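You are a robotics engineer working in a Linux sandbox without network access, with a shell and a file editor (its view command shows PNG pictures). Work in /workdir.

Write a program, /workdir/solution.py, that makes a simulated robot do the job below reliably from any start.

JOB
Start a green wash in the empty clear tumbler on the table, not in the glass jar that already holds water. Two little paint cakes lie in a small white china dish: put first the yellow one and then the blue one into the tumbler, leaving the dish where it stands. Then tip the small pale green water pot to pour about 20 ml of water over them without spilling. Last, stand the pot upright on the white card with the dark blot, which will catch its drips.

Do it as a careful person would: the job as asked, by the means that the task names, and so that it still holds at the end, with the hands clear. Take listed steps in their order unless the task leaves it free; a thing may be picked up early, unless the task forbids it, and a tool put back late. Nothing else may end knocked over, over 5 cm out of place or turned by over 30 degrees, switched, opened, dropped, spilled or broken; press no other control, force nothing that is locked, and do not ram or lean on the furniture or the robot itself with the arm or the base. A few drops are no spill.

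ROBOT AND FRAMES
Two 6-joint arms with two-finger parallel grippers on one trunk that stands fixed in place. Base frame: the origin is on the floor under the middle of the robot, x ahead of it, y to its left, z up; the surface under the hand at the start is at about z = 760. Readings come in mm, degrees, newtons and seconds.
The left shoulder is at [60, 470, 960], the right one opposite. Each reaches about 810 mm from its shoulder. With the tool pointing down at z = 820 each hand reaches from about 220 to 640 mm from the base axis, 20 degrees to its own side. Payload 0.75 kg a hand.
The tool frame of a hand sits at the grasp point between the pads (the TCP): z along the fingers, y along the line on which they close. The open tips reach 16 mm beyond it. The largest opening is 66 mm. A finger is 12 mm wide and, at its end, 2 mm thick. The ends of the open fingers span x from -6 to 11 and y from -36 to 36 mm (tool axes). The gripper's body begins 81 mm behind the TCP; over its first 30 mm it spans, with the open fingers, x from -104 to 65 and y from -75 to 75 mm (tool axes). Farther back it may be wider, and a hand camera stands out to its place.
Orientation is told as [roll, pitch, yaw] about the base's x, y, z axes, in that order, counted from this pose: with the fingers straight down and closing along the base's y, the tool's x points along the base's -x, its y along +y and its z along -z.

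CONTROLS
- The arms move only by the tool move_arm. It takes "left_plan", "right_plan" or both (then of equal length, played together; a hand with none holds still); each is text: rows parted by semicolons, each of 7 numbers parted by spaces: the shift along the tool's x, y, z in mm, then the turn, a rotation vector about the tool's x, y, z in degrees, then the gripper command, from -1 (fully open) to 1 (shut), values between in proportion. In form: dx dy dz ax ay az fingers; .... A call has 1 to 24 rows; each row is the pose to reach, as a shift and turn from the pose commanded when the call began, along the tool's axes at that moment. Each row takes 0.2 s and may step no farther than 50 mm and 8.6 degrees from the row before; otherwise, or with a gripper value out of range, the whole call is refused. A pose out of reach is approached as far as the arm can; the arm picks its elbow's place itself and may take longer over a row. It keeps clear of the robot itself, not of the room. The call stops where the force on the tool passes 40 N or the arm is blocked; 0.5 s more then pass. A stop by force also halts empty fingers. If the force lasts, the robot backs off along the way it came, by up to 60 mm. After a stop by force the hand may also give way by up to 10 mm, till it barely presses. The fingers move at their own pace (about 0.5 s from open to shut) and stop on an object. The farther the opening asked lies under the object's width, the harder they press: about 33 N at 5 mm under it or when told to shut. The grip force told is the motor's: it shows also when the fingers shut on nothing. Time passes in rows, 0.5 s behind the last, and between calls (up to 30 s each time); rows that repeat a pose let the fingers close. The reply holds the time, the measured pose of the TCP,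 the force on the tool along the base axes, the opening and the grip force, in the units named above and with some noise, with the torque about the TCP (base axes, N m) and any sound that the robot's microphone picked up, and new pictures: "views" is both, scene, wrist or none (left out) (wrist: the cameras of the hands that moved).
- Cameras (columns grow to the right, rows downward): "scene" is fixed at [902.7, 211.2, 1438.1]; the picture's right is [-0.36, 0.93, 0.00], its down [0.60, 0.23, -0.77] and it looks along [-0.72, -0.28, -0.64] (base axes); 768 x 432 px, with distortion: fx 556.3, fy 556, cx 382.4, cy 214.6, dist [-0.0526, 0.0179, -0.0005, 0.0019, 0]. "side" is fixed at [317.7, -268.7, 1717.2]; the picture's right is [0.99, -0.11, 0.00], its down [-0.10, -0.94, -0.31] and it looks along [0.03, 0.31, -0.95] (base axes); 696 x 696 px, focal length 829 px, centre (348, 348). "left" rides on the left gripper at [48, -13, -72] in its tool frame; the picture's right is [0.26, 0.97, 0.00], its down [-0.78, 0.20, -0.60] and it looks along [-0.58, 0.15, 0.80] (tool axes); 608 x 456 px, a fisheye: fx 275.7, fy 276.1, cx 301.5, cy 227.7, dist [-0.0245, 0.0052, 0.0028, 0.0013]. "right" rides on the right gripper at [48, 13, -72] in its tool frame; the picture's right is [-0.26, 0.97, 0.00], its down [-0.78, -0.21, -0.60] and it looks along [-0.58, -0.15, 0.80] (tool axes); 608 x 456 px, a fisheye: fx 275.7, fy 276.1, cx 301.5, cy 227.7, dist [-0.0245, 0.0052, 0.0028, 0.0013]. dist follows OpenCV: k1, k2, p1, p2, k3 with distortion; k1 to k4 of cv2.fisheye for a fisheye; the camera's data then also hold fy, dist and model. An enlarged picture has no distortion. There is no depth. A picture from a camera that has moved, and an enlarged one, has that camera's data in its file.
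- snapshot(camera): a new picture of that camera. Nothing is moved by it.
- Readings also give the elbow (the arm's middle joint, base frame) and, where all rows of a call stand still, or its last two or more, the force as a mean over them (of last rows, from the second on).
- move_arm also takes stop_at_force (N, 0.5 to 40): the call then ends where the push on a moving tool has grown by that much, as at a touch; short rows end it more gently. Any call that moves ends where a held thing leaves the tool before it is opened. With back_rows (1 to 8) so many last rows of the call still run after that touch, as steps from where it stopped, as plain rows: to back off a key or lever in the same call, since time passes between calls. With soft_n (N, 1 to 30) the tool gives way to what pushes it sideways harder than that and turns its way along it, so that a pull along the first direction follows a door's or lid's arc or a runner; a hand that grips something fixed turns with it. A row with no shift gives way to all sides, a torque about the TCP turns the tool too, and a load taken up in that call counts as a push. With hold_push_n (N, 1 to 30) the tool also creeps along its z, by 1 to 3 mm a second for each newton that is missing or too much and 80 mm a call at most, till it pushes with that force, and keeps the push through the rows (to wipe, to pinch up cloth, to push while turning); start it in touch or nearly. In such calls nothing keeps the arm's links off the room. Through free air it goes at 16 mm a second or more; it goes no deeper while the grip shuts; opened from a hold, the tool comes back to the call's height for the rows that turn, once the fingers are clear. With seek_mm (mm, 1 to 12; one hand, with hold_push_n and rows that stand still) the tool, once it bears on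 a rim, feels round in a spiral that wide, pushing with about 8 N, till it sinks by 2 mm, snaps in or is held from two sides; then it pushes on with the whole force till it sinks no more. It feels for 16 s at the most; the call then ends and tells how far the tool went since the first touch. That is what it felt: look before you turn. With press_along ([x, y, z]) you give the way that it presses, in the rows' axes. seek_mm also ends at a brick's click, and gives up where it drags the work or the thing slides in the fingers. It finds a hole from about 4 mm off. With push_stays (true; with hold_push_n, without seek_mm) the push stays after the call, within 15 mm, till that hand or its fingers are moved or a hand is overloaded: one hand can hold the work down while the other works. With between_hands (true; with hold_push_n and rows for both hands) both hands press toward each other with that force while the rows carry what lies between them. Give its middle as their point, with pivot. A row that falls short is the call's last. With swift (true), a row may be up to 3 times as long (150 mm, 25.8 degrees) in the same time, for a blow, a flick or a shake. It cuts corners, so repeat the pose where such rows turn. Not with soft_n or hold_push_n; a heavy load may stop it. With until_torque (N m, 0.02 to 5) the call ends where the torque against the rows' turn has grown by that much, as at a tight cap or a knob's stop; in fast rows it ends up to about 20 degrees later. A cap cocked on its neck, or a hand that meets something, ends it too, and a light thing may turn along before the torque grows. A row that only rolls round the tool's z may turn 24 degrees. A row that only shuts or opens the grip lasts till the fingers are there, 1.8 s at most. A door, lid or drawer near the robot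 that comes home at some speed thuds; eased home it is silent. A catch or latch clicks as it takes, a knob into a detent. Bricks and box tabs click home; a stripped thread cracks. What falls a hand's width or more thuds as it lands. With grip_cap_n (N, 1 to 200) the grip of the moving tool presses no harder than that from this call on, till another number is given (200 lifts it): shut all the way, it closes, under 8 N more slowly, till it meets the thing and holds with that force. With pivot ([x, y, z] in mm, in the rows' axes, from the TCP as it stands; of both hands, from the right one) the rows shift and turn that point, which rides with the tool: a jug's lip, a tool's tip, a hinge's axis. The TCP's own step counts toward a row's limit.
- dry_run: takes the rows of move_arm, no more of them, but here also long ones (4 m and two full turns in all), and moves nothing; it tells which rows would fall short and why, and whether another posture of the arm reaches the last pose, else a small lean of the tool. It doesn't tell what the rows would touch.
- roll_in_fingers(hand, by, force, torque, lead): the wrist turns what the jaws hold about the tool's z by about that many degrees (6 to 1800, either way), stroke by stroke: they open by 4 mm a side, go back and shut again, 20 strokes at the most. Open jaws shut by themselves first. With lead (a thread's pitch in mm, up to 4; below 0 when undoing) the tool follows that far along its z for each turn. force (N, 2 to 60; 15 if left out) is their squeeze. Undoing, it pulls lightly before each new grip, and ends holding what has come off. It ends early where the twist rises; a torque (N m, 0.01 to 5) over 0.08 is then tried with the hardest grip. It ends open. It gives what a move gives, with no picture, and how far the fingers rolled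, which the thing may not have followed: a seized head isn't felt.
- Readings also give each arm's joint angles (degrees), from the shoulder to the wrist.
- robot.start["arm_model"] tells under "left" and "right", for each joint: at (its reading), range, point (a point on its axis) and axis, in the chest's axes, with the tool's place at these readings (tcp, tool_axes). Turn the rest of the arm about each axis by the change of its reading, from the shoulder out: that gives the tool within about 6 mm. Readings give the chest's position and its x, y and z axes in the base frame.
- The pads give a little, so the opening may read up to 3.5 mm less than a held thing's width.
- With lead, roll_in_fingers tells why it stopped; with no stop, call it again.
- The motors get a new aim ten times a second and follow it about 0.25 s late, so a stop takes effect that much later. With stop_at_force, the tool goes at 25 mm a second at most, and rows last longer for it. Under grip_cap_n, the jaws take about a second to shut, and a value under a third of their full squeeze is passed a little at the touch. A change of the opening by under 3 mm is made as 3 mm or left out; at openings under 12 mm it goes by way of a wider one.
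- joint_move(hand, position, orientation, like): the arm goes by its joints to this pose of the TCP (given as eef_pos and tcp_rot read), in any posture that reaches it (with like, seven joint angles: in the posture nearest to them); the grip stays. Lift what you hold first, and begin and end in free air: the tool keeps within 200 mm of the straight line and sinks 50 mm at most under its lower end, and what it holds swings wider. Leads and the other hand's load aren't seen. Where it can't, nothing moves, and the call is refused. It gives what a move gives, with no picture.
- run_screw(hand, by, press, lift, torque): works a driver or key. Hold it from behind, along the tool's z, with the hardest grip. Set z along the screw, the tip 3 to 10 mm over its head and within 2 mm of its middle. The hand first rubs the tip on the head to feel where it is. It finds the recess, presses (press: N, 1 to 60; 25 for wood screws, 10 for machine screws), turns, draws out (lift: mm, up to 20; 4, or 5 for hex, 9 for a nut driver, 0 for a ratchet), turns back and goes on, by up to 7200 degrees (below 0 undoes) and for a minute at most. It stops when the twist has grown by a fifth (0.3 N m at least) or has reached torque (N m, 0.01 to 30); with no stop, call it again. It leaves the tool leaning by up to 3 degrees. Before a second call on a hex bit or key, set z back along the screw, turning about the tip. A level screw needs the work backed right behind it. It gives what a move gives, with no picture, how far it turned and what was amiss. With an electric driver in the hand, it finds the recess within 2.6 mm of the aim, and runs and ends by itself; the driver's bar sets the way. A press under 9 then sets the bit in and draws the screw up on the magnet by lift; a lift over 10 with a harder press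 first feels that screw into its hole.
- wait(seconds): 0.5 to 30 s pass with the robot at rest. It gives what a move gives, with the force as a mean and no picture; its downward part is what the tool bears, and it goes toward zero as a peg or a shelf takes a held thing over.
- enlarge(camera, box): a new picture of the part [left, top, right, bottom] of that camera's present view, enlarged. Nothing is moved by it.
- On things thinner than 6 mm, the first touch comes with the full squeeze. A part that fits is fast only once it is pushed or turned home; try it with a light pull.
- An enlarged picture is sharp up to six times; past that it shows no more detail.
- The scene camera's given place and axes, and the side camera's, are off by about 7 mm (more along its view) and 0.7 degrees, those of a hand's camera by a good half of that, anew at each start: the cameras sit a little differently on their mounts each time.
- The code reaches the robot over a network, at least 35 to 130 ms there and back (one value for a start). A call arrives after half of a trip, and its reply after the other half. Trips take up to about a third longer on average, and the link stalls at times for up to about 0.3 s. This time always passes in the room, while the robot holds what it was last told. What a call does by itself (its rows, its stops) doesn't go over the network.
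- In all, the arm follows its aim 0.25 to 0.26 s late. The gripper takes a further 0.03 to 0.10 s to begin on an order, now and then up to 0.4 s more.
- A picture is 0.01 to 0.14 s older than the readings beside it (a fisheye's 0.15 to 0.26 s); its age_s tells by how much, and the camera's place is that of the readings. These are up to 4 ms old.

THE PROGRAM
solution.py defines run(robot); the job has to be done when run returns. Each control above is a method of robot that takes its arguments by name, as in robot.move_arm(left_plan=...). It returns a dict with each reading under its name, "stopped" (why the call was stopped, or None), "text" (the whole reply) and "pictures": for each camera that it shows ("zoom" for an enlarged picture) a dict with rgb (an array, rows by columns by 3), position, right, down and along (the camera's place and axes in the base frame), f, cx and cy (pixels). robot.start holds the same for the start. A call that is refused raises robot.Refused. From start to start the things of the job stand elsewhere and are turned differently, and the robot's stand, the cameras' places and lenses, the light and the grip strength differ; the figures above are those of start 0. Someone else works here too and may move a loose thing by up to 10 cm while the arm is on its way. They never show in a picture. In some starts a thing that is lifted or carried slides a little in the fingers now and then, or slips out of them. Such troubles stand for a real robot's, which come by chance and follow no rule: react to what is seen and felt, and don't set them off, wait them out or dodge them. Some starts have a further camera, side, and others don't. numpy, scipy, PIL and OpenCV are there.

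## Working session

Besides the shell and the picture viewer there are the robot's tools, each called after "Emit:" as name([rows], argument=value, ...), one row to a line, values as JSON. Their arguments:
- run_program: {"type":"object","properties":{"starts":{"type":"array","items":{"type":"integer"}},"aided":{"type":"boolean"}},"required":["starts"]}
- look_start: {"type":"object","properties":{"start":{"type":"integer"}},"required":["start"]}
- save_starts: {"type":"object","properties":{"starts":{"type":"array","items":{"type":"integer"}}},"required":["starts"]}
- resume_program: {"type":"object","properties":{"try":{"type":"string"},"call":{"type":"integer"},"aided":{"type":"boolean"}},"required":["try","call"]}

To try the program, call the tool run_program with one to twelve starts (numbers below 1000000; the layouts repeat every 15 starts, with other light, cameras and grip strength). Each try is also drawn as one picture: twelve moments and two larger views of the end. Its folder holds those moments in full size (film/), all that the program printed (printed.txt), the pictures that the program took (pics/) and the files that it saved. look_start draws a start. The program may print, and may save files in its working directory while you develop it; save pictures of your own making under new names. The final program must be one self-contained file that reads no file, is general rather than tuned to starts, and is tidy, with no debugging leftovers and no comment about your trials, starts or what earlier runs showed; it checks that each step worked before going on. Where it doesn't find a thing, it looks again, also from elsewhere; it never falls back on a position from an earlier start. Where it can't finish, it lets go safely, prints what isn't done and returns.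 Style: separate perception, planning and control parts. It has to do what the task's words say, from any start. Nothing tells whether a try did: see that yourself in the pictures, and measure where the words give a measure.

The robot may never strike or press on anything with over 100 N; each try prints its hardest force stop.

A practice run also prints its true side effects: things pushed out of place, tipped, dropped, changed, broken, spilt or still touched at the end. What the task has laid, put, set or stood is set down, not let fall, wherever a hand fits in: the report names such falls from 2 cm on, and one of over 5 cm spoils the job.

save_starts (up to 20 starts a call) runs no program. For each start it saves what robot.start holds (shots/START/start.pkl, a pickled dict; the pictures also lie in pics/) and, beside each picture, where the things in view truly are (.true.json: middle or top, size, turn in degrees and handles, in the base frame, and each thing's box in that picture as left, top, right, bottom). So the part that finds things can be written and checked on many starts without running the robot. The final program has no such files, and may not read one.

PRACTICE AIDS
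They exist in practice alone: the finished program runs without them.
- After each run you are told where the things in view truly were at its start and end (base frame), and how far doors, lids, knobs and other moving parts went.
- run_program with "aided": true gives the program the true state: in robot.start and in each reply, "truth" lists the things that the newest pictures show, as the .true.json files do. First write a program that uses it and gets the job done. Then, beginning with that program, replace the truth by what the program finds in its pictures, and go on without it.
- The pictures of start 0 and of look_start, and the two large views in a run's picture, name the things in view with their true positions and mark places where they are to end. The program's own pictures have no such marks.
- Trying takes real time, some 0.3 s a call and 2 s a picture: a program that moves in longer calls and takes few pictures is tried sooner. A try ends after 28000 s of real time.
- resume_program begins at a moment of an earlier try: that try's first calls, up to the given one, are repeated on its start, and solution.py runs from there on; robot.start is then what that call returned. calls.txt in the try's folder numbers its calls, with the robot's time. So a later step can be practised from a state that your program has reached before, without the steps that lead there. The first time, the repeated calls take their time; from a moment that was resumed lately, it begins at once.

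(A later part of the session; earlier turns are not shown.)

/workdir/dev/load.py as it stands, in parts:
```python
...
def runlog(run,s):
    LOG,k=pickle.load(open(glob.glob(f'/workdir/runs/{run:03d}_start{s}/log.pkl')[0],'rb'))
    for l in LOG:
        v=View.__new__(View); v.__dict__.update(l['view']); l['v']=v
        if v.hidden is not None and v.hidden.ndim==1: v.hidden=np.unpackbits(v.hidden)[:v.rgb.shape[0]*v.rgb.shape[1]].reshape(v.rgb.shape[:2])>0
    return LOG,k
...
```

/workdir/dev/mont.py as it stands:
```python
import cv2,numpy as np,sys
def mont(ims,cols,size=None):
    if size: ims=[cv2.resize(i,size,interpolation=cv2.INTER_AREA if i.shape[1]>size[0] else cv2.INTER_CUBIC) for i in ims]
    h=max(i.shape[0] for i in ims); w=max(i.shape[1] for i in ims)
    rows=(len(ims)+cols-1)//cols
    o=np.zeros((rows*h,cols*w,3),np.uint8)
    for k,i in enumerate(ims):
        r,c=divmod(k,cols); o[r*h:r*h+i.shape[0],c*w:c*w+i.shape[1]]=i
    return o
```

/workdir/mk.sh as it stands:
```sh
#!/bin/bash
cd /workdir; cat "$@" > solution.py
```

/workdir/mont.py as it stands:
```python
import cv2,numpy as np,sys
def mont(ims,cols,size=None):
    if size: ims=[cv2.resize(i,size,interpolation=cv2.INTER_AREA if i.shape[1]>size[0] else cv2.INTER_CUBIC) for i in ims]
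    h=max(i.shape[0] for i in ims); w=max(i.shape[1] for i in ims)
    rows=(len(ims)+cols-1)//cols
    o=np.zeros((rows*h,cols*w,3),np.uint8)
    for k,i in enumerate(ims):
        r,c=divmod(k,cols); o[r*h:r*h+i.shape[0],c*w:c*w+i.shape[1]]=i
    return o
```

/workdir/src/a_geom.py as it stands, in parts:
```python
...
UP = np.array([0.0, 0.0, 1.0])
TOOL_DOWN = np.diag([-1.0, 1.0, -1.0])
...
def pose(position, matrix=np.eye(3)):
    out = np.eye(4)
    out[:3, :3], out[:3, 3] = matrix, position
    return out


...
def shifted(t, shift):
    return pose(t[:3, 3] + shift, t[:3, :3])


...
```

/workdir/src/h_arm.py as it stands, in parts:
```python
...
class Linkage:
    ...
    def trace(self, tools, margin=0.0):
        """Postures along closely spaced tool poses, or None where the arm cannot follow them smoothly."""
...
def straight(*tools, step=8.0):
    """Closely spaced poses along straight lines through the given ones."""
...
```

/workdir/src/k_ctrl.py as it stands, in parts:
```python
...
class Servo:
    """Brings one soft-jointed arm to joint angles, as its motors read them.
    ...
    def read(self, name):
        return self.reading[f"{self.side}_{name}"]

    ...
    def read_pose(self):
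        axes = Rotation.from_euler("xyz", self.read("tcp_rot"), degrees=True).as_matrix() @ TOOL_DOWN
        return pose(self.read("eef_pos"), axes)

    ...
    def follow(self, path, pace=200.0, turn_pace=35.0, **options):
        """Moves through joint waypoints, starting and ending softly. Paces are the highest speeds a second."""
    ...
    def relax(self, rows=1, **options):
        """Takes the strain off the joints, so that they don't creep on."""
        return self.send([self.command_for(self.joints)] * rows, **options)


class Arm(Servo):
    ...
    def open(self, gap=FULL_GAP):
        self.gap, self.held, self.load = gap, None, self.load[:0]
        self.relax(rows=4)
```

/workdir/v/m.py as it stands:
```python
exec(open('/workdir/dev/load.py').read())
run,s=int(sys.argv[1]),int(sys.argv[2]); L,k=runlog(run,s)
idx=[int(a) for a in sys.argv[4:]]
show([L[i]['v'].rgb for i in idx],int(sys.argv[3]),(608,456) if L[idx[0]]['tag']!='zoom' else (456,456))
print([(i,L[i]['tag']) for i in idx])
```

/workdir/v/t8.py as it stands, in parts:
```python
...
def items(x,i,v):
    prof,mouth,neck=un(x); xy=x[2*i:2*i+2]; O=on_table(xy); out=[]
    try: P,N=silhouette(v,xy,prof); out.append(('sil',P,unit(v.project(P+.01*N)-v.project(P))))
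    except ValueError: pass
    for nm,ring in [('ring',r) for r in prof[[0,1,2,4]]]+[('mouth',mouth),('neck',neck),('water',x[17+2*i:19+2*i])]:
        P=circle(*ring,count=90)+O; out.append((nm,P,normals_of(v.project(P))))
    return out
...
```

```bash
cd /workdir; cut -c1-190 runs/016_start0/notes.txt | grep -v "rim white\|RECOV" | sed -n '5,135p'
```

```text
[15/12] cake yellow [419.93 198.04 767.34] long [ 0.01  1.   -0.04] up [-0.03  0.04  1.  ] 0.22
[15/12] cake blue [430.11 186.89 774.87] long [ 0.04  1.   -0.03] up [0.2  0.03 0.98] 0.19
[15/12] plan grip [430.07 192.9  773.32] x [-0.05 -1.    0.  ] z [-0.2   0.01 -0.98] 16.0
[19/13] glide [434.46 192.69 794.87] miss [-3.07  1.89 -2.53] 0.58 F [-2.1, 0.4, 4.5]
[20/15] cake blue [429.94 187.02 775.65] long [ 0.03  1.   -0.01] up [0.18 0.01 0.98] 0.19
[20/15] cake yellow [419.52 198.23 768.03] long [ 0.01  1.   -0.01] up [0.01 0.01 1.  ] 0.23
[21/15] glide [431.54 189.95 782.85] miss [ 0.83 -1.22  1.77] 0.45 F [-2.7, 2.9, 5.8]
[22/15] glide [431.54 189.95 782.85] miss [-0.57 -0.48  0.59] 0.07 F [-6.9, 2.8, 2.8]
[23/15] glide [429.75 190.03 774.03] miss [ 0.03  0.65 -0.  ] 0.11 F [3.4, -2.7, 5.2]
[24/15] shut 14.8 tips [429.78 190.69 774.03]
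[25/15] glide [429.78 190.69 789.03] miss [ 2.19 -1.48  1.6 ] 0.54 F [0.9, -0.2, -8.3]
[25/15] plan set down [431.97 189.21 802.82] [475.51 146.31 801.01] [475.51 146.31 762.41]
[26/15] glide [431.97 189.21 802.82] miss [-0.23 -0.3   0.7 ] 0.1 F [-0.2, 0.5, -8.4]
[27/15] glide [475.51 146.31 801.01] miss [-0.51  1.9  -1.65] 0.34 F [-15.3, 11.3, 3.3]
[29/16] glide [475.51 146.31 768.41] miss [-1.08  1.21 -0.28] 0.29 F [3.2, -2.3, 4.4]
[30/16] glide [475.51 146.31 768.41] miss [ 0.33 -0.32 -0.57] 0.1 F [-13.5, 9.5, 2.8]
[31/16] glide [475.51 146.31 760.41] miss [0.21 0.25 1.83] 0.28 F [-9.9, 7.9, 6.3]
[32/16] open 36.8 tips [475.82 146.45 762.24]
[34/16] open 65.8 tips [476.87 145.58 879.83]
[39/22] cake yellow [419.8  198.04 769.35] long [0. 1. 0.] up [ 0.01 -0.    1.  ] 0.21
[39/22] cake blue None 0.21
[39/22] plan grip [419.78 197.04 767.38] x [0. 1. 0.] z [-0.01  0.   -1.  ] 16.0
[42/23] glide [419.97 197.04 789.38] miss [-1.12  1.98 -1.61] 0.31 F [3.0, -3.3, 5.9]
[43/25] cake yellow [419.92 198.11 776.68] long [ 0.01  1.   -0.02] up [ 0.01 -0.02 -1.  ] 0.25
[43/25] cake blue None 0.25
[44/25] glide [419.97 198.11 783.27] miss [ 0.19 -0.07  0.27] 0.51 F [-7.4, 4.5, 4.3]
[45/25] glide [419.89 198.11 774.27] miss [ 0.16  0.97 -1.3 ] 0.25 F [-10.2, 9.1, 3.3]
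[46/25] glide [419.89 198.11 774.27] miss [ 0.04 -0.09  1.69] 0.15 F [14.6, -10.3, -5.9]
[47/25] shut 0.0 tips [420.03 197.92 776.26]
[48/25] open 24.0 tips [420.26 197.79 776.46]
[48/25] TROUBLE the fingers missed the yellow cake
[51/25] open 65.8 tips [422.52 196.29 881.86]
[55/31] cake yellow [419.89 197.98 768.53] long [0. 1. 0.] up [-0. -0.  1.] 0.22
[55/31] cake blue None 0.22
[55/31] plan grip [419.9  196.98 766.57] x [0. 1. 0.] z [ 0. -0. -1.] 16.0
[58/32] glide [419.8  196.98 788.57] miss [-1.2   0.75  0.22] 0.23 F [3.3, -2.3, 5.8]
[59/34] cake yellow [419.84 197.97 776.24] long [ 0.01  1.   -0.01] up [ 0.03 -0.01 -1.  ] 0.23
[59/34] cake blue None 0.23
[60/34] glide [419.81 197.97 782.79] miss [-1.13 -0.4  -0.32] 0.24 F [-3.7, 2.2, 4.1]
[61/34] glide [419.81 197.97 782.79] miss [ 1.41 -0.79  1.17] 0.31 F [-1.0, -0.5, -1.4]
[62/34] glide [419.81 197.97 782.79] miss [-1.95  1.43 -1.51] 0.43 F [1.4, -0.3, 4.7]
[63/34] glide [419.81 197.97 782.79] miss [ 1.29 -0.23  0.48] 0.18 F [-7.0, 5.6, -2.1]
[64/34] glide [419.85 197.97 773.79] miss [-0.61  0.47 -0.72] 0.1 F [2.6, -1.2, 5.3]
[65/34] glide [419.85 197.97 773.79] miss [ 1.62 -1.06  1.97] 0.13 F [-2.9, 2.4, -1.7]
[66/34] shut 0.0 tips [422.01 196.38 775.85]
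[67/34] open 24.0 tips [422.96 196.48 775.75]
[67/34] TROUBLE the fingers missed the yellow cake
[70/34] open 66.0 tips [423.92 196.48 880.25]
[74/40] cake yellow [419.81 198.01 768.61] long [ 0.  1. -0.] up [0. 0. 1.] 0.21
[74/40] cake blue None 0.21
[74/40] plan grip [419.8  197.01 766.66] x [0. 1. 0.] z [-0.  0. -1.] 16.0
[77/41] glide [419.86 197.01 788.66] miss [-1.42  1.28  0.95] 0.48 F [3.6, -1.0, 5.3]
[78/43] cake yellow [419.8  198.05 776.34] long [ 0.01  1.   -0.01] up [ 0.02 -0.01 -1.  ] 0.23
[78/43] cake blue None 0.23
[79/43] glide [419.82 198.05 782.92] miss [-0.09 -0.04 -0.26] 0.44 F [-11.4, 8.6, 3.5]
[80/43] glide [419.79 198.05 773.92] miss [-0.99  0.74 -1.17] 0.39 F [1.9, -1.7, 5.3]
[81/43] glide [419.79 198.05 773.92] miss [ 1.37 -0.78  0.81] 0.44 F [9.6, -7.1, -6.8]
[82/43] shut 0.0 tips [421.16 196.81 774.92]
[83/43] open 24.0 tips [421.69 197.57 774.93]
[83/43] TROUBLE the fingers missed the yellow cake
[86/43] open 66.0 tips [423.24 196.67 880.43]
[90/49] cake yellow [419.65 198.05 770.15] long [0.   1.   0.01] up [ 0.02 -0.01  1.  ] 0.2
[90/49] cake blue None 0.2
[90/49] plan grip [419.59 197.05 767.49] x [0. 1. 0.] z [-0.02  0.   -1.  ] 16.0
[93/50] glide [420.03 197.05 789.49] miss [-0.71 -0.09 -0.41] 0.37 F [3.5, -1.8, 5.9]
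[94/52] cake yellow [419.92 198.14 777.24] long [ 0.01  1.   -0.02] up [ 0.   -0.02 -1.  ] 0.25
[94/52] cake blue None 0.25
[95/52] glide [420.06 198.14 783.91] miss [-1.87  0.01 -0.34] 0.12 F [3.0, -3.8, 5.7]
[96/52] glide [420.06 198.14 783.91] miss [ 0.53 -0.96  0.16] 0.04 F [-12.7, 9.0, 2.9]
[97/52] glide [419.88 198.14 774.91] miss [-2.07  1.79 -1.42] 0.35 F [-1.6, 0.7, 4.6]
[98/52] glide [419.88 198.14 774.91] miss [ 1.72 -2.08  1.54] 0.57 F [-6.1, 3.4, -1.9]
[99/52] shut 0.6 tips [422.13 195.73 776.54]
[100/52] open 23.6 tips [422.55 195.83 776.84]
[100/52] TROUBLE the fingers missed the yellow cake
[103/52] open 65.8 tips [423.05 195.66 880.45]
[107/58] cake yellow [420.12 197.99 767.91] long [0. 1. 0.] up [-0.01 -0.    1.  ] 0.2
[107/58] cake blue None 0.2
[107/58] plan grip [420.89 196.99 765.95] x [ 0.  1. -0.] z [ 0.01 -0.   -1.  ] 16.0
[110/59] glide [420.68 196.99 787.94] miss [-1.15  0.77 -0.7 ] 0.38 F [2.4, -2.1, 5.3]
[111/61] cake yellow [420.15 198.14 768.  ] long [-0.01  1.    0.03] up [-0.02 -0.03  1.  ] 0.23
[111/61] cake blue None 0.23
[112/61] glide [420.08 197.14 775.48] miss [0.1  0.13 0.73] 0.28 F [2.4, -2.9, 5.9]
[113/61] glide [420.17 197.14 766.48] miss [0.11 0.8  0.72] 0.49 F [2.7, -2.4, 4.8]
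[114/61] glide [420.17 197.14 766.48] miss [ 0.77 -0.04 -0.27] 0.36 F [-11.7, 9.9, 2.1]
[115/61] shut 14.8 tips [420.48 196.57 766.21]
[116/61] glide [420.48 196.57 781.21] miss [ 1.39 -0.9  -0.9 ] 0.1 F [0.2, 0.5, -9.2]
[117/61] plan release [488.93 -14.53 816.26] x [-0.64  0.72 -0.26] z [ 0.17 -0.19 -0.97]
[119/64] rim dark_line [481.17  -5.93] 38.71 1.0
[119/64] plan release [488.8  -14.32 816.26] x [-0.64  0.72 -0.26] z [ 0.17 -0.19 -0.97]
[120/64] glide [480.05  -4.52 865.29] miss [-0.56  0.22 -0.7 ] 0.43 F [-18.0, 23.0, -1.5]
[121/65] rim dark_line [481.26  -6.  ] 38.7 0.94
[122/65] glide [486.48 -11.69 829.78] miss [ 0.01  0.46 -0.58] 0.42 F [-19.9, 22.0, 1.1]
[123/65] glide [488.89 -14.39 816.26] miss [ 0.23 -0.39  0.84] 0.26 F [-23.1, 24.9, 0.4]
[124/65] open 20.8 tips [488.26 -14.37 816.2 ]
[125/65] glide [480.14  -4.59 865.29] miss [-0.56  0.38 -1.3 ] 0.27 F [24.6, -27.8, 0.3]
[127/65] open 66.0 tips [479.92  -4.65 883.  ]
[129/66] rim dark_line [481.3   -5.93] 38.87 0.84
[129/67] paint yellow 323.03
[129/67] ===== <lambda> clock 303.7 cpu 92.91
[131/70] spots blue [array([473.42, 145.89])]
[135/76] cake blue [475.57 142.58 764.27] long [ 0.1   0.99 -0.05] up [0.01 0.05 1.  ] 0.2
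[135/76] cake yellow None 0.2
[135/76] plan grip [475.56 142.58 762.13] x [-0.1 -1.   0. ] z [-0.01  0.   -1.  ] 16.0
[139/77] glide [475.68 142.57 784.13] miss [-0.95  2.09 -0.8 ] 0.28 F [2.2, -1.3, 5.3]
[140/79] cake blue [475.46 142.73 763.98] long [ 0.08  1.   -0.  ] up [ 0.04 -0.    1.  ] 0.22
[140/79] cake yellow None 0.22
[141/79] glide [475.5  142.73 771.27] miss [ 1.18 -0.87 -0.08] 0.51 F [-9.6, 8.3, 4.2]
[142/79] glide [475.5  142.73 771.27] miss [ 0.07 -0.63 -0.39] 0.22 F [-11.4, 8.3, 1.0]
[143/79] glide [475.45 142.73 762.27] miss [-0.46  1.58  0.69] 0.18 F [3.3, -2.4, 4.0]
[144/79] glide [475.45 142.73 762.27] miss [1.26 0.05 0.09] 0.12 F [-15.3, 12.3, 2.8]
[145/79] shut 14.8 tips [476.28 142.48 762.87]
[146/79] glide [476.28 142.48 777.87] miss [ 0.4  -0.43 -0.61] 0.45 F [-0.4, 1.9, -7.8]
[147/79] plan release [488.93 -14.32 816.26] x [-0.64  0.72 -0.26] z [ 0.17 -0.19 -0.97]
[150/82] rim dark_line [481.16  -5.95] 38.7 1.0
[150/82] plan release [488.79 -14.35 816.26] x [-0.64  0.72 -0.26] z [ 0.17 -0.19 -0.97]
[151/82] glide [479.95  -4.44 865.82] miss [-0.45 -0.1   0.39] 0.33 F [-13.4, 16.3, 0.8]
[152/83] rim dark_line [481.22  -5.96] 38.7 0.9
[153/83] glide [486.43 -11.65 829.78] miss [ 0.64 -0.68  1.99] 0.5 F [5.5, -5.6, 5.2]
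[154/83] glide [486.43 -11.65 829.78] miss [-0.73  0.4  -1.62] 0.26 F [0.9, -2.0, 3.5]
[155/83] glide [486.43 -11.65 829.78] miss [-1.69  0.49 -2.12] 0.38 F [0.3, -1.5, -7.3]
[156/83] glide [486.43 -11.65 829.78] miss [-0.4  -0.62  0.29] 0.21 F [-12.6, 13.6, -4.2]
[157/83] glide [488.84 -14.36 816.26] miss [-1.15  0.43  1.81] 0.16 F [-16.3, 19.0, 1.6]
[158/83] open 20.6 tips [487.58 -12.93 812.47]
[159/83] glide [480.01  -4.45 865.82] miss [ 0.08  0.12 -2.36] 0.38 F [22.2, -26.8, -2.1]
[161/83] open 65.6 tips [480.54  -3.52 880.07]
[163/84] rim dark_line [480.33  -7.29] 38.91 0.82
[163/85] paint blue 346.51
[163/85] ===== pour clock 375.6 cpu 108.73
[166/89] pot [ 469.16 -134.96  760.  ] tilt 0.0 sup 0.81 from guess [-0.09 -1.12  0.  ] 0.0
[166/89] level 27.75 (np.float32(0.183), np.float64(0.005)) 33.94
[169/93] pot [ 469.26 -135.45  760.  ] tilt 0.0 sup 0.91 from guess [ 0.1  -0.49  0.  ] 0.0
```

View /workdir/runs/016_start0/film.png

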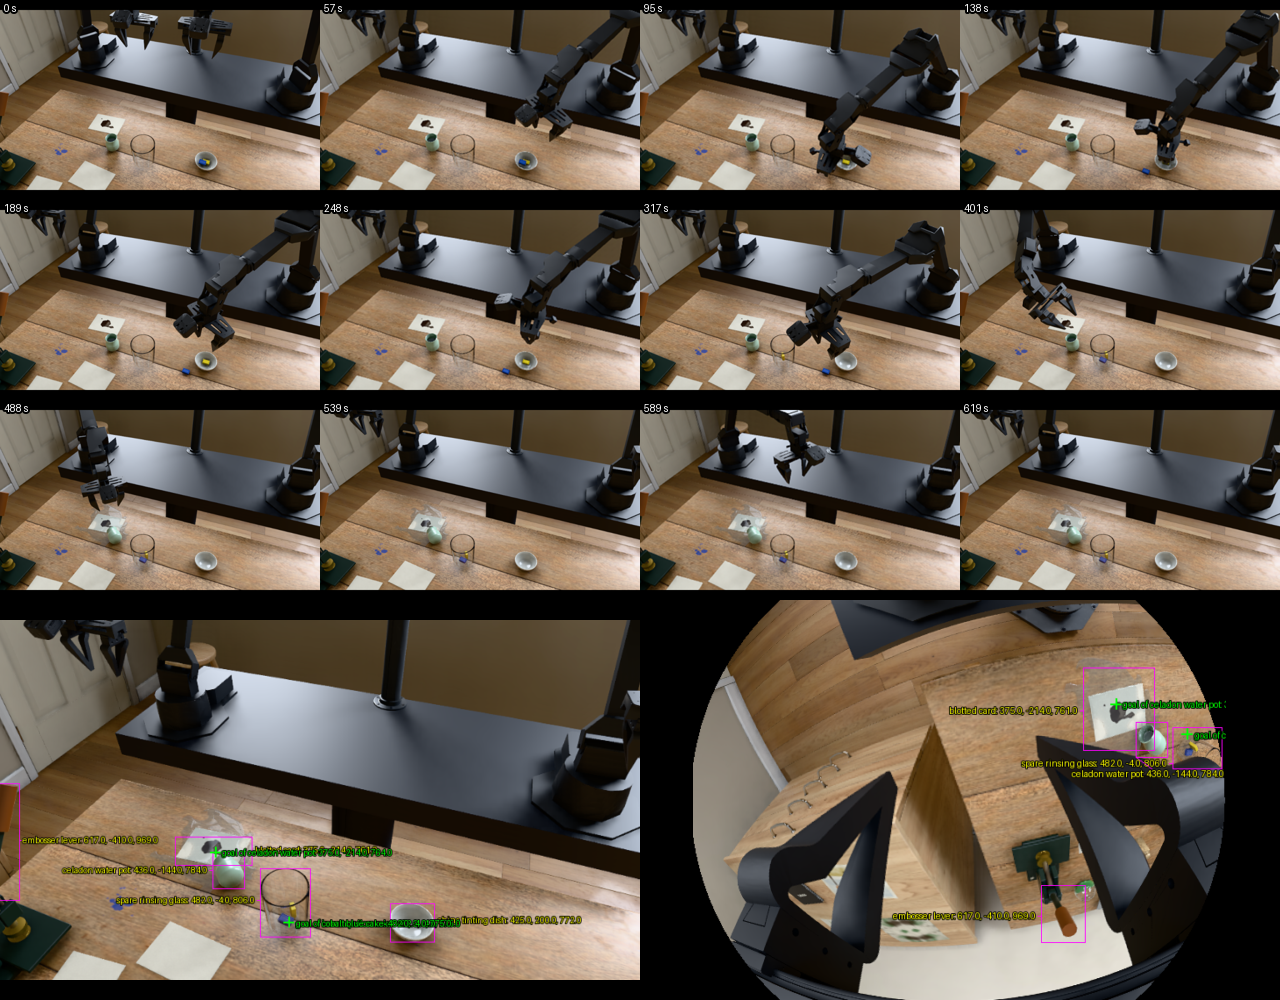

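```bash
cd /workdir; cut -c1-190 runs/016_start0/notes.txt | grep -v "rim white\|RECOV" | sed -n '136,160p'; cat > v/mv.py <<'E'
exec(open('/workdir/dev/load.py').read())
run,s=int(sys.argv[1]),int(sys.argv[2]); L,k=runlog(run,s)
for i in range(int(sys.argv[3]),int(sys.argv[4])):
    m=k['moves'][i]; print(i+1,m['side'][0],'t %.1f'%m['t'],len(m['cmds']),'gap',m['gap'],'F',m['F'],'tcp',m['pose'][:3,3],'q',m['after'].round(0),m['stopped'] or '')
    if len(sys.argv)>5: print(m['text'])
E
python3 v/mv.py 16 0 168 180;  python3 v/mv.py 16 0 173 174 t; python3 v/mv.py 16 0 156 159
```

```text
[170/93] glide [ 469.75 -125.32  822.22] miss [-0.6   0.34 -0.1 ] 0.5 F [3.2, 0.4, 5.3]
[171/95] pot [ 469.21 -135.26  760.  ] tilt 0.0 sup 0.96 from guess [-0.05  0.18  0.  ] 0.0
[172/95] glide [ 469.7  -125.14  777.22] miss [-0.76 -0.95  0.82] 0.31 F [1.0, 0.4, 5.8]
[173/95] shut 46.0 tips [ 469.18 -125.95  778.1 ]
[174/95] STOP stopped in row 9 (right hand): the held thing left the tool; the commanded pose is now the measured one
[174/95] TROUBLE the right arm was stopped: stopped in row 9 (right hand): the held thing left the tool; the commanded pose is now the measured one
[176/95] open 0.0 tips [ 470.   -124.47  896.61]
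[177/95] open 66.0 tips [ 469.36 -124.9   896.16]
[180/98] MOVED pot [ 469.46 -134.59] [ 434.46 -145.59]
[180/99] pot [ 433.22 -146.39  760.  ] tilt 0.0 sup 0.27 from guess [-1.24 -0.8   0.  ] 0.0
[180/100] pot [ 433.22 -146.43  760.  ] tilt 0.0 sup 0.24 from guess [-1.24 -0.84  0.  ] 0.0
[180/100] TROUBLE the pot is not made out
[182/100] open 66.0 tips [ 432.05 -165.91  880.96]
[184/104] pot [ 429.03 -147.89  760.  ] tilt 0.0 sup 0.19 from guess [-5.44 -2.3   0.  ] 0.0
[184/105] pot [ 429.11 -148.14  760.  ] tilt 0.0 sup 0.19 from guess [-3.35 -2.55  0.  ] 0.0
[184/105] TROUBLE the pot is not made out
[186/105] open 66.0 tips [ 397.77 -179.71  879.66]
[201/113] find [] {'dish': array([424.85, 197.01]), 'tumbler': array([480.33,  -7.29]), 'card': array([ 372.71, -211.26]), 'pot': array([ 434., -143.])}
[203/117] pot [ 428.39 -147.58  760.  ] tilt 0.0 sup 0.21 from guess [-5.61 -4.58  0.  ] 0.0
[203/118] pot [ 428.47 -147.58  760.  ] tilt 0.0 sup 0.22 from guess [-3.53 -1.58  0.  ] 0.0
[203/118] TROUBLE the pot is not made out
[205/118] open 66.0 tips [ 393.05 -177.56  877.56]
[207/122] pot [ 428.56 -147.88  760.  ] tilt 0.0 sup 0.21 from guess [-5.44 -4.88  0.  ] 0.0
[207/123] pot [ 428.49 -147.9   760.  ] tilt 0.0 sup 0.22 from guess [-4.51 -2.9   0.  ] 0.0
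[207/123] TROUBLE the pot is not made out
169 r t 400.2 2 gap 66.0 F [-0.1, -0.2, -0.8] tcp [ 468.64 -138.21  905.8 ] q [26. 28. 91. 50. 52. 95.] 
170 r t 405.2 9 gap 66.0 F [3.2, 0.4, 5.3] tcp [ 468.56 -138.07  831.95] q [26. 35. 94. 57. 45. 84.] 
171 r t 406.2 2 gap 66.0 F [-3.0, -1.2, -1.2] tcp [ 468.06 -138.07  831.75] q [26. 35. 94. 57. 45. 84.] 
172 r t 409.3 6 gap 66.0 F [1.0, 0.4, 5.8] tcp [ 468.28 -139.16  787.88] q [26. 40. 94. 62. 41. 76.] 
173 r t 411.1 6 gap 46.0 F [-1.6, 1.1, -2.0] tcp [ 468.48 -139.06  787.88] q [26. 40. 95. 63. 41. 76.] 
174 r t 414.0 10 gap 0.0 F [-0.6, 0.3, 1.4] tcp [ 469.38 -137.76  906.38] q [26. 27. 92. 50. 50. 95.] stopped in row 9 (right hand): the held thing left the tool; the commanded pose is now the measured one
175 r t 415.0 2 gap 0.0 F [-0.9, 0.2, 1.0] tcp [ 469.38 -137.76  906.28] q [26. 27. 92. 50. 50. 95.] 
176 r t 416.4 4 gap 0.0 F [4.1, 1.4, 2.6] tcp [ 469.28 -137.66  906.28] q [26. 27. 92. 50. 50. 94.] 
177 r t 417.8 4 gap 66.0 F [-3.8, -0.7, 1.1] tcp [ 468.68 -138.06  905.88] q [26. 27. 92. 50. 50. 95.] 
178 r t 422.2 14 gap 66.0 F [-12.5, -8.9, -1.8] tcp [ 436.18 -140.06  905.48] q [32. 27. 85. 26. 61. 51.] 
179 r t 425.6 14 gap 66.0 F [-11.5, -9.6, -0.1] tcp [ 432.68 -164.16  894.18] q [39. 30. 79.  1. 71.  4.] 
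180 r t 426.6 2 gap 66.0 F [2.4, 2.8, 1.3] tcp [ 432.48 -164.26  894.28] q [39. 30. 79.  1. 71.  4.] 
174 r t 414.0 10 gap 0.0 F [-0.6, 0.3, 1.4] tcp [ 469.38 -137.76  906.38] q [26. 27. 92. 50. 50. 95.] stopped in row 9 (right hand): the held thing left the tool; the commanded pose is now the measured one
clock: 414.0
left_eef_pos: [262.0, 481.5, 1064.9]
left_tcp_rot: [0.8, -1.3, 2.5]
left_wrist_force: [-2.5, 1.3, -3.1]
left_ft_torque: [-0.07, -0.25, -0.05]
left_finger_gap: 65.6
left_gripper_force: 0.1
left_joint angles: [-2.5, -30.6, 0.0, 117.5, -0.8, 91.8, -0.1]
left_elbow: [-41.2, 466.0, 1249.0]
right_eef_pos: [473.8, -136.6, 909.5]
right_tcp_rot: [-4.5, 42.1, -99.9]
right_wrist_force: [-0.6, 0.3, 1.4]
right_ft_torque: [-0.13, -0.06, 0.01]
right_finger_gap: 0.0
right_gripper_force: 25.7
right_joint angles: [26.1, 27.0, 0.0, 91.6, 50.0, 50.1, 94.7]
right_elbow: [230.2, -387.0, 1200.0]
right joints allow a turn about the tool's z of: [80.0, -270.0]
chest position: [-0.0, -0.0, 960.1]
chest axes: [[1.0, 0.0, 0.0], [0.0, 1.0, 0.0], [0.0, 0.0, 1.0]]
stopped in row 9 (right hand): the held thing left the tool; the commanded pose is now the measured one
157 l t 367.2 5 gap 14.8 F [-16.3, 19.0, 1.6] tcp [487.23 -13.35 834.43] q [-49.  62.  32.   2.  71.   0.] 
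158 l t 368.6 4 gap 20.6 F [20.8, -22.6, -1.6] tcp [487.13 -12.45 828.83] q [-49.  62.  33.   2.  71.   0.] 
159 l t 370.8 8 gap 20.8 F [22.2, -26.8, -2.1] tcp [479.63  -3.85 879.83] q [-49.  56.  36.   2.  74.   0.] 
```

```bash
cd /workdir; grep -n " 40[5-9]\.\| 41[0-5]\." runs/016_start0/calls.txt; head -3 runs/016_start0/calls.txt; ls runs/016_start0 runs/016_start0/film; ls runs/016_start0/pics | wc -l; python3 v/m.py 16 0 3 93 94 95
```

```text
222:222 405.2 s move_arm
223:223 406.2 s move_arm
224:224 407.5 s enlarge
225:225 409.3 s move_arm
226:226 411.1 s move_arm
227:227 414.0 s move_arm
228:228 415.0 s move_arm
1 2.7 s move_arm
2 3.6 s move_arm
3 5.7 s move_arm
runs/016_start0:
calls.txt
film
film.png
log.pkl
notes.txt
pics
printed.txt
solution.py

runs/016_start0/film:
00_0s.png
01_57s.png
02_95s.png
03_138s.png
04_189s.png
05_248s.png
06_317s.png
07_401s.png
08_488s.png
09_539s.png
10_589s.png
11_619s.png
320
[(93, 'look'), (94, 'zoom'), (95, 'look')]
```

View /workdir/v/a.png

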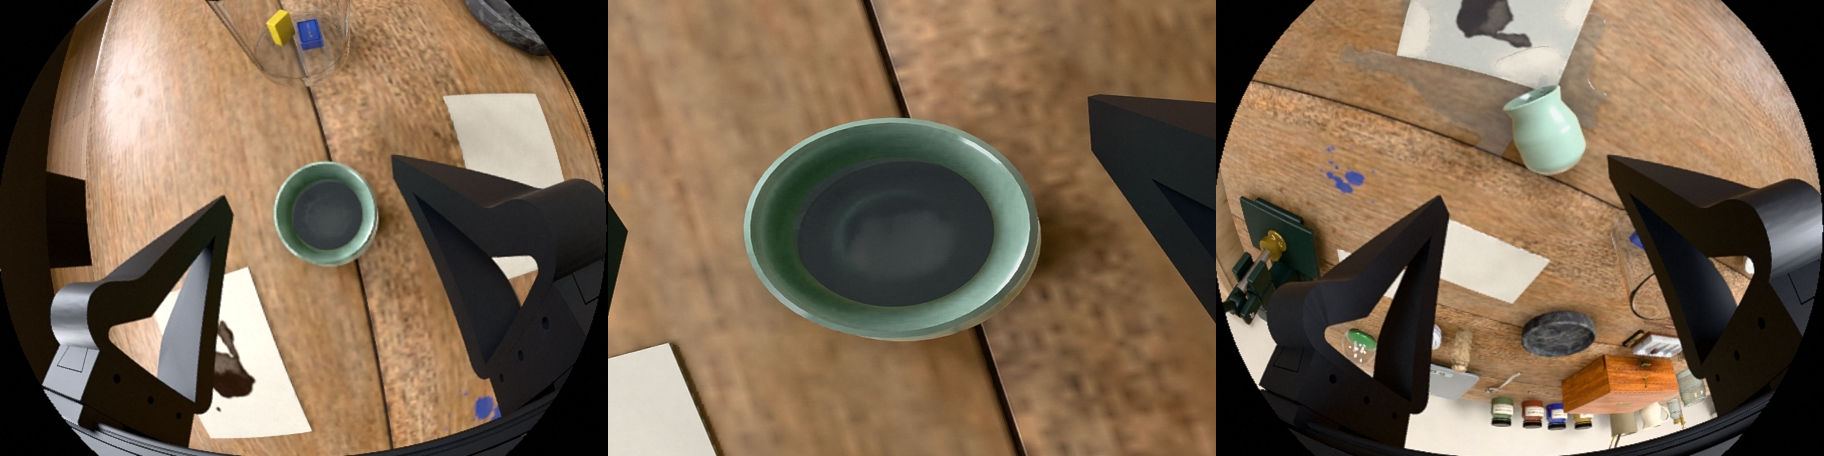

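```bash
cd /workdir; cat > dev/x1.py <<'E'
np.set_printoptions(suppress=True,precision=2,linewidth=200)
def rp(r,h='right'): return pose(r[h+'_eef_pos'],Rotation.from_euler('xyz',r[h+'_tcp_rot'],degrees=True).as_matrix()@TOOL_DOWN)
def tr(r,n='celadon water pot'):
    return [{k:v for k,v in t.items() if k in('centre','tilt','turn','size','upright','quat','rot')} for t in r.get('truth',[]) if t['name']==n]
def run(robot):
    r=robot.start; print(list(r.keys()))
    R=rp(r)[:3,:3]; up=R.T@UP
    for k in range(8):
        r=robot.move_arm(right_plan=';'.join('%.2f %.2f %.2f 0 0 0 1'%tuple(up*h) for h in (7,15,15)),views='wrist')
        if k==0: print([t for t in r['truth'] if 'pot' in t['name']])
        print(r['clock'],r['right_eef_pos'],r['right_finger_gap'],r['right_gripper_force'],tr(r),r['stopped'])
E
./mk.sh src/a_geom.py dev/x1.py
```

```text
(no output)
```

Emit:
resume_program(try="runs/016_start0", call=226, aided=true)

```text
start 0: the program ran to its end; ended at 421 s after 8 calls; force stops 0; side effects: something was spilt; picture: runs/017_start0/film.png
truly, at the start (base frame, mm): lemon yellow cake middle [420.0, 201.0, 768.0], turned -90.0 degrees; spare rinsing glass middle [483.0, -3.0, 806.0], turned 97.0 degrees; cobalt blue cake middle [430.0, 190.0, 776.0], turned -92.0 degrees; celadon water pot middle [471.0, -132.0, 787.0], turned 164.0 degrees; blotted card middle [375.0, -214.0, 761.0], turned 96.0 degrees; china tinting dish middle [425.0, 200.0, 772.0], turned -90.0 degrees
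truly, at the end (base frame, mm): lemon yellow cake middle [474.0, 3.0, 784.0], turned 115.0 degrees; spare rinsing glass middle [482.0, -4.0, 806.0], turned 94.0 degrees; cobalt blue cake middle [491.0, -3.0, 776.0], turned -96.0 degrees; celadon water pot middle [469.0, -125.0, 787.0], turned 165.0 degrees; blotted card middle [375.0, -214.0, 761.0], turned 96.0 degrees; trial card middle [607.0, -135.0, 761.0], turned -94.0 degrees; small presentation card middle [697.0, -260.0, 761.0], turned -84.0 degrees; slate inkstone middle [692.0, 15.0, 770.0], turned -90.0 degrees; soapstone seal middle [762.0, -110.0, 794.0], turned -82.0 degrees; embosser lever middle [617.0, -410.0, 969.0], turned to -0.0 degrees (shut 0.0, open 50.0); pot of red seal paste middle [777.0, -180.0, 772.0], turned -90.0 degrees; embossing die middle [682.0, -410.0, 817.0], slid to 0.0 (shut 0.0, open 12.0); china tinting dish middle [425.0, 200.0, 772.0], turned -90.0 degrees; gilt ink stick middle [674.0, 154.0, 764.0], turned -90.0 degrees; right ribbon tab middle [678.0, 166.0, 763.0], turned to -1.0 degrees (shut 0.0, open 50.0); brown pencil stub middle [596.0, 233.0, 762.0], turned -92.0 degrees
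truly, parts that move: right ribbon tab turns from 0 (shut) to 50 (open) degrees: -1 at the start, -1 to -1 on the way, -1 at the end; embosser lever turns from 0 (shut) to 50 (open) degrees: -0 at the start, -0 to -0 on the way, -0 at the end; embossing die slides from 0 (shut) to 12 (open) mm: 0 at the start, 0 to 0 on the way, 0 at the end
['stopped', 'text', 'clock', 'left_eef_pos', 'left_tcp_rot', 'left_wrist_force', 'left_mean force', 'left_ft_torque', 'left_finger_gap', 'left_gripper_force', 'left_joint angles', 'left_elbow', 'right_eef_pos', 'right_tcp_rot', 'right_wrist_force', 'right_mean force', 'right_ft_torque', 'right_finger_gap', 'right_gripper_force', 'right_joint angles', 'right_elbow', "right joints allow a turn about the tool's z of", 'chest position', 'chest axes', 'truth', 'pictures', 'arm_model']
[{'name': 'celadon water pot', 'centre': [466.0, -134.0, 791.0], 'size': [48.0, 47.0, 55.0], 'yaw': 165.0, 'tilt': 1, 'foot_top_z': [763.0, 818.0]}]
412.3 [470.9, -139.1, 794.0] 46.0 33.2 [{'centre': [466.0, -134.0, 791.0], 'size': [48.0, 47.0, 55.0], 'tilt': 1}] None
413.5 [471.7, -139.1, 808.0] 46.0 32.8 [{'centre': [467.0, -133.0, 805.0], 'size': [48.0, 47.0, 55.0], 'tilt': 1}] None
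414.7 [470.8, -139.3, 822.3] 46.0 33.3 [{'centre': [466.0, -134.0, 819.0], 'size': [48.0, 47.0, 55.0], 'tilt': 1}] None
415.9 [469.9, -139.6, 836.2] 46.0 33.1 [{'centre': [466.0, -134.0, 833.0], 'size': [48.0, 47.0, 55.0], 'tilt': 1}] None
417.1 [468.8, -140.4, 850.3] 46.0 32.6 [{'centre': [465.0, -135.0, 847.0], 'size': [48.0, 47.0, 55.0], 'tilt': 1}] None
419.0 [468.1, -139.6, 867.7] 0.0 25.7 [{'centre': [469.0, -125.0, 787.0], 'size': [48.0, 47.0, 55.0], 'tilt': 0}] stopped in row 3 (right hand): the held thing left the tool; the commanded pose is now the measured one
420.2 [464.5, -142.1, 866.1] 0.0 26.1 [{'centre': [469.0, -125.0, 787.0], 'size': [48.0, 47.0, 55.0], 'tilt': 0}] None
421.4 [464.6, -141.9, 881.3] 0.0 25.7 [{'centre': [469.0, -125.0, 787.0], 'size': [48.0, 47.0, 55.0], 'tilt': 0}] None
```

```bash
cd /workdir; cat > dev/x1.py <<'E'
np.set_printoptions(suppress=True,precision=2,linewidth=200)
def rp(r,h='right'): return pose(r[h+'_eef_pos'],Rotation.from_euler('xyz',r[h+'_tcp_rot'],degrees=True).as_matrix()@TOOL_DOWN)
def tr(r,n='celadon water pot'):
    return [(t['centre'],t['tilt']) for t in r.get('truth',[]) if t['name']==n]
def run(robot):
    r=robot.start
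    R=rp(r)[:3,:3]; up=R.T@UP
    def go(*hs,**k):
        r=robot.move_arm(right_plan=';'.join('%.2f %.2f %.2f 0 0 0 1'%tuple(up*h) for h in hs),views='wrist',**k)
        print(r['clock'],r['right_eef_pos'],r['right_finger_gap'],r['right_gripper_force'],tr(r),r['stopped'])
        return r
    go(15,30,45,55,55)
    robot.wait(seconds=10)
    for k in range(14):
        r=go(4)
        if r['right_finger_gap']<10: print(r['text']); break
E
./mk.sh src/a_geom.py dev/x1.py
```

```text
(no output)
```

Emit:
resume_program(try="runs/016_start0", call=226, aided=true)

```text
start 0: the program ran to its end; ended at 435 s after 16 calls; force stops 0; side effects: dropper jug is still touched; picture: runs/018_start0/film.png
truly, at the start (base frame, mm): lemon yellow cake middle [420.0, 201.0, 768.0], turned -90.0 degrees; spare rinsing glass middle [483.0, -3.0, 806.0], turned 97.0 degrees; cobalt blue cake middle [430.0, 190.0, 776.0], turned -92.0 degrees; celadon water pot middle [471.0, -132.0, 787.0], turned 164.0 degrees; blotted card middle [375.0, -214.0, 761.0], turned 96.0 degrees; china tinting dish middle [425.0, 200.0, 772.0], turned -90.0 degrees
truly, at the end (base frame, mm): lemon yellow cake middle [474.0, 3.0, 784.0], turned 115.0 degrees; spare rinsing glass middle [482.0, -4.0, 806.0], turned 94.0 degrees; cobalt blue cake middle [491.0, -3.0, 776.0], turned -96.0 degrees; celadon water pot middle [466.0, -134.0, 882.0], turned 164.0 degrees; blotted card middle [375.0, -214.0, 761.0], turned 96.0 degrees; trial card middle [607.0, -135.0, 761.0], turned -94.0 degrees; small presentation card middle [697.0, -260.0, 761.0], turned -84.0 degrees; slate inkstone middle [692.0, 15.0, 770.0], turned -90.0 degrees; soapstone seal middle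 [762.0, -110.0, 794.0], turned -82.0 degrees; embosser lever middle [617.0, -410.0, 969.0], turned to -0.0 degrees (shut 0.0, open 50.0); seal paste lid middle [777.0, -180.0, 783.0], turned -90.0 degrees; pot of red seal paste middle [777.0, -180.0, 772.0], turned -90.0 degrees; embossing die middle [682.0, -410.0, 817.0], slid to 0.0 (shut 0.0, open 12.0); china tinting dish middle [425.0, 200.0, 772.0], turned -90.0 degrees; gilt ink stick middle [674.0, 154.0, 764.0], turned -90.0 degrees; right ribbon tab middle [678.0, 166.0, 763.0], turned to -1.0 degrees (shut 0.0, open 50.0)
truly, parts that move: embossing die slides from 0 (shut) to 12 (open) mm: 0 at the start, 0 to 0 on the way, 0 at the end; embosser lever turns from 0 (shut) to 50 (open) degrees: -0 at the start, -0 to -0 on the way, -0 at the end; right ribbon tab turns from 0 (shut) to 50 (open) degrees: -1 at the start, -1 to -1 on the way, -1 at the end
412.7 [471.1, -139.1, 833.4] 46.0 33.2 [([467.0, -134.0, 830.0], 1)] None
424.1 [469.0, -140.1, 835.2] 46.0 33.4 [([465.0, -135.0, 832.0], 1)] None
424.9 [468.5, -140.2, 837.7] 46.0 33.1 [([464.0, -135.0, 834.0], 1)] None
425.7 [468.4, -140.3, 842.9] 46.0 32.6 [([464.0, -135.0, 839.0], 1)] None
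426.5 [468.0, -140.7, 846.0] 46.0 33.0 [([464.0, -135.0, 843.0], 1)] None
427.3 [468.6, -140.4, 849.7] 46.0 33.4 [([464.0, -135.0, 846.0], 1)] None
428.1 [468.3, -140.4, 853.7] 46.0 33.2 [([464.0, -135.0, 850.0], 1)] None
428.9 [468.3, -140.5, 857.8] 46.0 33.9 [([464.0, -135.0, 854.0], 1)] None
429.7 [468.1, -140.5, 861.6] 46.0 32.9 [([464.0, -135.0, 858.0], 1)] None
430.5 [468.4, -140.6, 865.5] 46.0 32.8 [([465.0, -135.0, 862.0], 1)] None
431.3 [469.0, -140.2, 870.2] 46.0 33.3 [([465.0, -135.0, 867.0], 1)] None
432.1 [469.2, -140.1, 874.4] 46.0 33.2 [([465.0, -135.0, 871.0], 1)] None
432.9 [469.1, -140.2, 878.4] 46.0 32.4 [([465.0, -135.0, 875.0], 1)] None
433.7 [469.3, -140.1, 881.5] 46.0 33.4 [([466.0, -135.0, 878.0], 1)] None
434.5 [469.8, -139.9, 885.5] 46.0 33.7 [([466.0, -134.0, 882.0], 1)] None
```

```bash
cd /workdir; cat > dev/x1.py <<'E'
np.set_printoptions(suppress=True,precision=2,linewidth=200)
def rp(r,h='right'): return pose(r[h+'_eef_pos'],Rotation.from_euler('xyz',r[h+'_tcp_rot'],degrees=True).as_matrix()@TOOL_DOWN)
def tr(r,n='celadon water pot'):
    return [(t['centre'],t['tilt']) for t in r.get('truth',[]) if t['name']==n]
def run(robot):
    r=robot.start
    R=rp(r)[:3,:3]; up=R.T@UP
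    def go(*hs,**k):
        r=robot.move_arm(right_plan=';'.join('%.2f %.2f %.2f 0 0 0 1'%tuple(up*h) for h in hs),views='wrist',**k)
        print(r['clock'],r['right_eef_pos'],r['right_finger_gap'],r['right_gripper_force'],tr(r),r['stopped'])
        return r
    for k in range(5): go(7,15,15)
    for k in range(8):
        r=go(4)
        if r['right_finger_gap']<10: print(r['text'][-300:]); return
    for k in range(6):
        r=go(*(np.array([7,15,15])*(-1)**k))
        if r['right_finger_gap']<10: print(r['text'][-300:]); return
E
./mk.sh src/a_geom.py dev/x1.py
```

```text
(no output)
```

Emit:
resume_program(try="runs/016_start0", call=226, aided=true)

```text
start 0: the program ran to its end; ended at 431 s after 19 calls; force stops 0; side effects: dropper jug is still touched; picture: runs/019_start0/film.png
truly, at the start (base frame, mm): lemon yellow cake middle [420.0, 201.0, 768.0], turned -90.0 degrees; spare rinsing glass middle [483.0, -3.0, 806.0], turned 97.0 degrees; cobalt blue cake middle [430.0, 190.0, 776.0], turned -92.0 degrees; celadon water pot middle [471.0, -132.0, 787.0], turned 164.0 degrees; blotted card middle [375.0, -214.0, 761.0], turned 96.0 degrees; china tinting dish middle [425.0, 200.0, 772.0], turned -90.0 degrees
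truly, at the end (base frame, mm): lemon yellow cake middle [474.0, 3.0, 784.0], turned 115.0 degrees; spare rinsing glass middle [482.0, -4.0, 806.0], turned 94.0 degrees; cobalt blue cake middle [491.0, -3.0, 776.0], turned -96.0 degrees; celadon water pot middle [470.0, -132.0, 897.0], turned 164.0 degrees; blotted card middle [375.0, -214.0, 761.0], turned 96.0 degrees; trial card middle [607.0, -135.0, 761.0], turned -94.0 degrees; small presentation card middle [697.0, -260.0, 761.0], turned -84.0 degrees; slate inkstone middle [692.0, 15.0, 770.0], turned -90.0 degrees; soapstone seal middle [762.0, -110.0, 794.0], turned -82.0 degrees; embosser lever middle [617.0, -410.0, 969.0], turned to -0.0 degrees (shut 0.0, open 50.0); seal paste lid middle [777.0, -180.0, 783.0], turned -90.0 degrees; pot of red seal paste middle [777.0, -180.0, 772.0], turned -90.0 degrees; embossing die middle [682.0, -410.0, 817.0], slid to 0.0 (shut 0.0, open 12.0); china tinting dish middle [425.0, 200.0, 772.0], turned -90.0 degrees; gilt ink stick middle [674.0, 154.0, 764.0], turned -90.0 degrees; right ribbon tab middle [678.0, 166.0, 763.0], turned to -1.0 degrees (shut 0.0, open 50.0)
truly, parts that move: embossing die slides from 0 (shut) to 12 (open) mm: 0 at the start, 0 to 0 on the way, 0 at the end; embosser lever turns from 0 (shut) to 50 (open) degrees: -0 at the start, -0 to -0 on the way, -0 at the end; right ribbon tab turns from 0 (shut) to 50 (open) degrees: -1 at the start, -1 to -1 on the way, -1 at the end
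412.3 [470.9, -139.1, 794.0] 46.0 33.2 [([466.0, -134.0, 791.0], 1)] None
413.5 [471.7, -139.1, 808.3] 46.0 32.8 [([467.0, -133.0, 805.0], 1)] None
414.7 [470.8, -139.3, 821.8] 46.0 33.3 [([466.0, -134.0, 818.0], 1)] None
415.9 [470.0, -139.6, 836.3] 46.0 33.1 [([466.0, -134.0, 833.0], 1)] None
417.1 [468.7, -140.5, 849.7] 46.0 32.6 [([465.0, -135.0, 846.0], 1)] None
417.9 [468.1, -140.7, 853.3] 46.0 33.0 [([464.0, -135.0, 850.0], 1)] None
418.7 [468.0, -140.5, 857.7] 46.0 33.4 [([464.0, -135.0, 854.0], 1)] None
419.5 [467.9, -140.5, 861.7] 46.0 33.2 [([464.0, -135.0, 858.0], 1)] None
420.3 [468.3, -140.6, 865.6] 46.0 33.9 [([464.0, -135.0, 862.0], 1)] None
421.1 [468.8, -140.4, 869.2] 46.0 32.9 [([465.0, -135.0, 866.0], 1)] None
421.9 [468.9, -140.4, 874.3] 46.0 33.1 [([465.0, -135.0, 871.0], 1)] None
422.7 [469.1, -140.1, 878.3] 46.0 33.3 [([465.0, -135.0, 875.0], 1)] None
423.5 [469.3, -140.0, 882.1] 46.0 31.8 [([466.0, -135.0, 879.0], 1)] None
424.7 [469.7, -139.9, 897.9] 46.0 32.8 [([466.0, -134.0, 894.0], 1)] None
425.9 [473.3, -137.8, 900.2] 46.0 33.0 [([470.0, -132.0, 896.0], 1)] None
427.1 [470.4, -139.7, 898.6] 46.0 33.6 [([467.0, -134.0, 895.0], 1)] None
428.3 [474.2, -137.9, 900.9] 46.0 33.2 [([471.0, -132.0, 897.0], 1)] None
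429.5 [470.8, -139.4, 899.3] 46.0 32.9 [([467.0, -134.0, 896.0], 1)] None
430.7 [473.3, -137.9, 900.0] 46.0 33.2 [([470.0, -132.0, 897.0], 1)] None
```

```bash
cd /workdir; cat > dev/x1.py <<'E'
np.set_printoptions(suppress=True,precision=2,linewidth=200)
def tr(r,n='celadon water pot'):
    return [t for t in r.get('truth',[]) if t['name']==n][0]
def run(robot):
    s=Servo(robot,'right'); s.gap=0; t0=s.read_pose.copy(); L=s.linkage
    p0=np.array([466.,-134,787])
    def go(t,pace=100): return s.follow(L.trace(straight(s.read_pose,t),margin=-4),pace,30)
    def where():
        s.relax(rows=1,views='wrist'); t=tr(s.reading); return np.array(t['centre']),t['tilt']
    for lo,hi,n in ((8,40,6),(40,70,6),(60,120,10)):
        for k in range(n):
            ok=go(shifted(t0,UP*hi)) and go(shifted(t0,UP*lo))
            if not ok or k==n-1:
                p,tilt=where()
                print(lo,hi,k,'clock',s.reading['clock'],'h',s.read_pose[2,3]-t0[2,3],'gap',s.read('finger_gap'),'pot-tcp',p-s.read_pose[:3,3],tilt,s.reading['stopped'],ok)
            if not ok:
                if tilt>5: return
                s.gap=66; s.relax(rows=4); t0=shifted(t0,(p-p0)*[1,1,0]); p0=p
                go(shifted(t0,UP*60)); go(t0,50); s.gap=0; s.relax(rows=6)
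E
./mk.sh src/[a-k]_*.py dev/x1.py
```

```text
(no output)
```

Emit:
resume_program(try="runs/016_start0", call=226, aided=true)

```text
start 0: the program ran to its end; ended at 484 s after 47 calls; force stops 0; side effects: dropper jug is still touched; picture: runs/020_start0/film.png
truly, at the start (base frame, mm): lemon yellow cake middle [420.0, 201.0, 768.0], turned -90.0 degrees; spare rinsing glass middle [483.0, -3.0, 806.0], turned 97.0 degrees; cobalt blue cake middle [430.0, 190.0, 776.0], turned -92.0 degrees; celadon water pot middle [471.0, -132.0, 787.0], turned 164.0 degrees; blotted card middle [375.0, -214.0, 761.0], turned 96.0 degrees; china tinting dish middle [425.0, 200.0, 772.0], turned -90.0 degrees
truly, at the end (base frame, mm): lemon yellow cake middle [474.0, 3.0, 784.0], turned 115.0 degrees; spare rinsing glass middle [482.0, -4.0, 806.0], turned 94.0 degrees; cobalt blue cake middle [491.0, -3.0, 776.0], turned -96.0 degrees; celadon water pot middle [469.0, -133.0, 844.0], turned 165.0 degrees; blotted card middle [375.0, -214.0, 761.0], turned 96.0 degrees; trial card middle [607.0, -135.0, 761.0], turned -94.0 degrees; small presentation card middle [697.0, -260.0, 761.0], turned -84.0 degrees; slate inkstone middle [692.0, 15.0, 770.0], turned -90.0 degrees; soapstone seal middle [762.0, -110.0, 794.0], turned -82.0 degrees; embosser lever middle [617.0, -410.0, 969.0], turned to -0.0 degrees (shut 0.0, open 50.0); china tinting dish middle [425.0, 200.0, 772.0], turned -90.0 degrees; embossing die middle [682.0, -410.0, 817.0], slid to 0.0 (shut 0.0, open 12.0); gilt ink stick middle [674.0, 154.0, 764.0], turned -90.0 degrees; right ribbon tab middle [678.0, 166.0, 763.0], turned to -1.0 degrees (shut 0.0, open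 50.0); brown pencil stub middle [596.0, 233.0, 762.0], turned -92.0 degrees; quill pen middle [584.0, 239.0, 763.0], turned -91.0 degrees
truly, parts that move: embossing die slides from 0 (shut) to 12 (open) mm: 0 at the start, 0 to 0 on the way, 0 at the end; embosser lever turns from 0 (shut) to 50 (open) degrees: -0 at the start, -0 to -0 on the way, -0 at the end; right ribbon tab turns from 0 (shut) to 50 (open) degrees: -1 at the start, -1 to -1 on the way, -1 at the end
8 40 5 clock 428.9 h 9.0 gap 46.0 pot-tcp [-4.6  6.1 -3.1] 0 None True
40 70 5 clock 446.9 h 41.19999999999993 gap 46.0 pot-tcp [-3.9  4.9 -6.3] 3 None True
60 120 9 clock 484.0 h 60.799999999999955 gap 46.0 pot-tcp [-4.   4.6 -7.9] 6 None True
```

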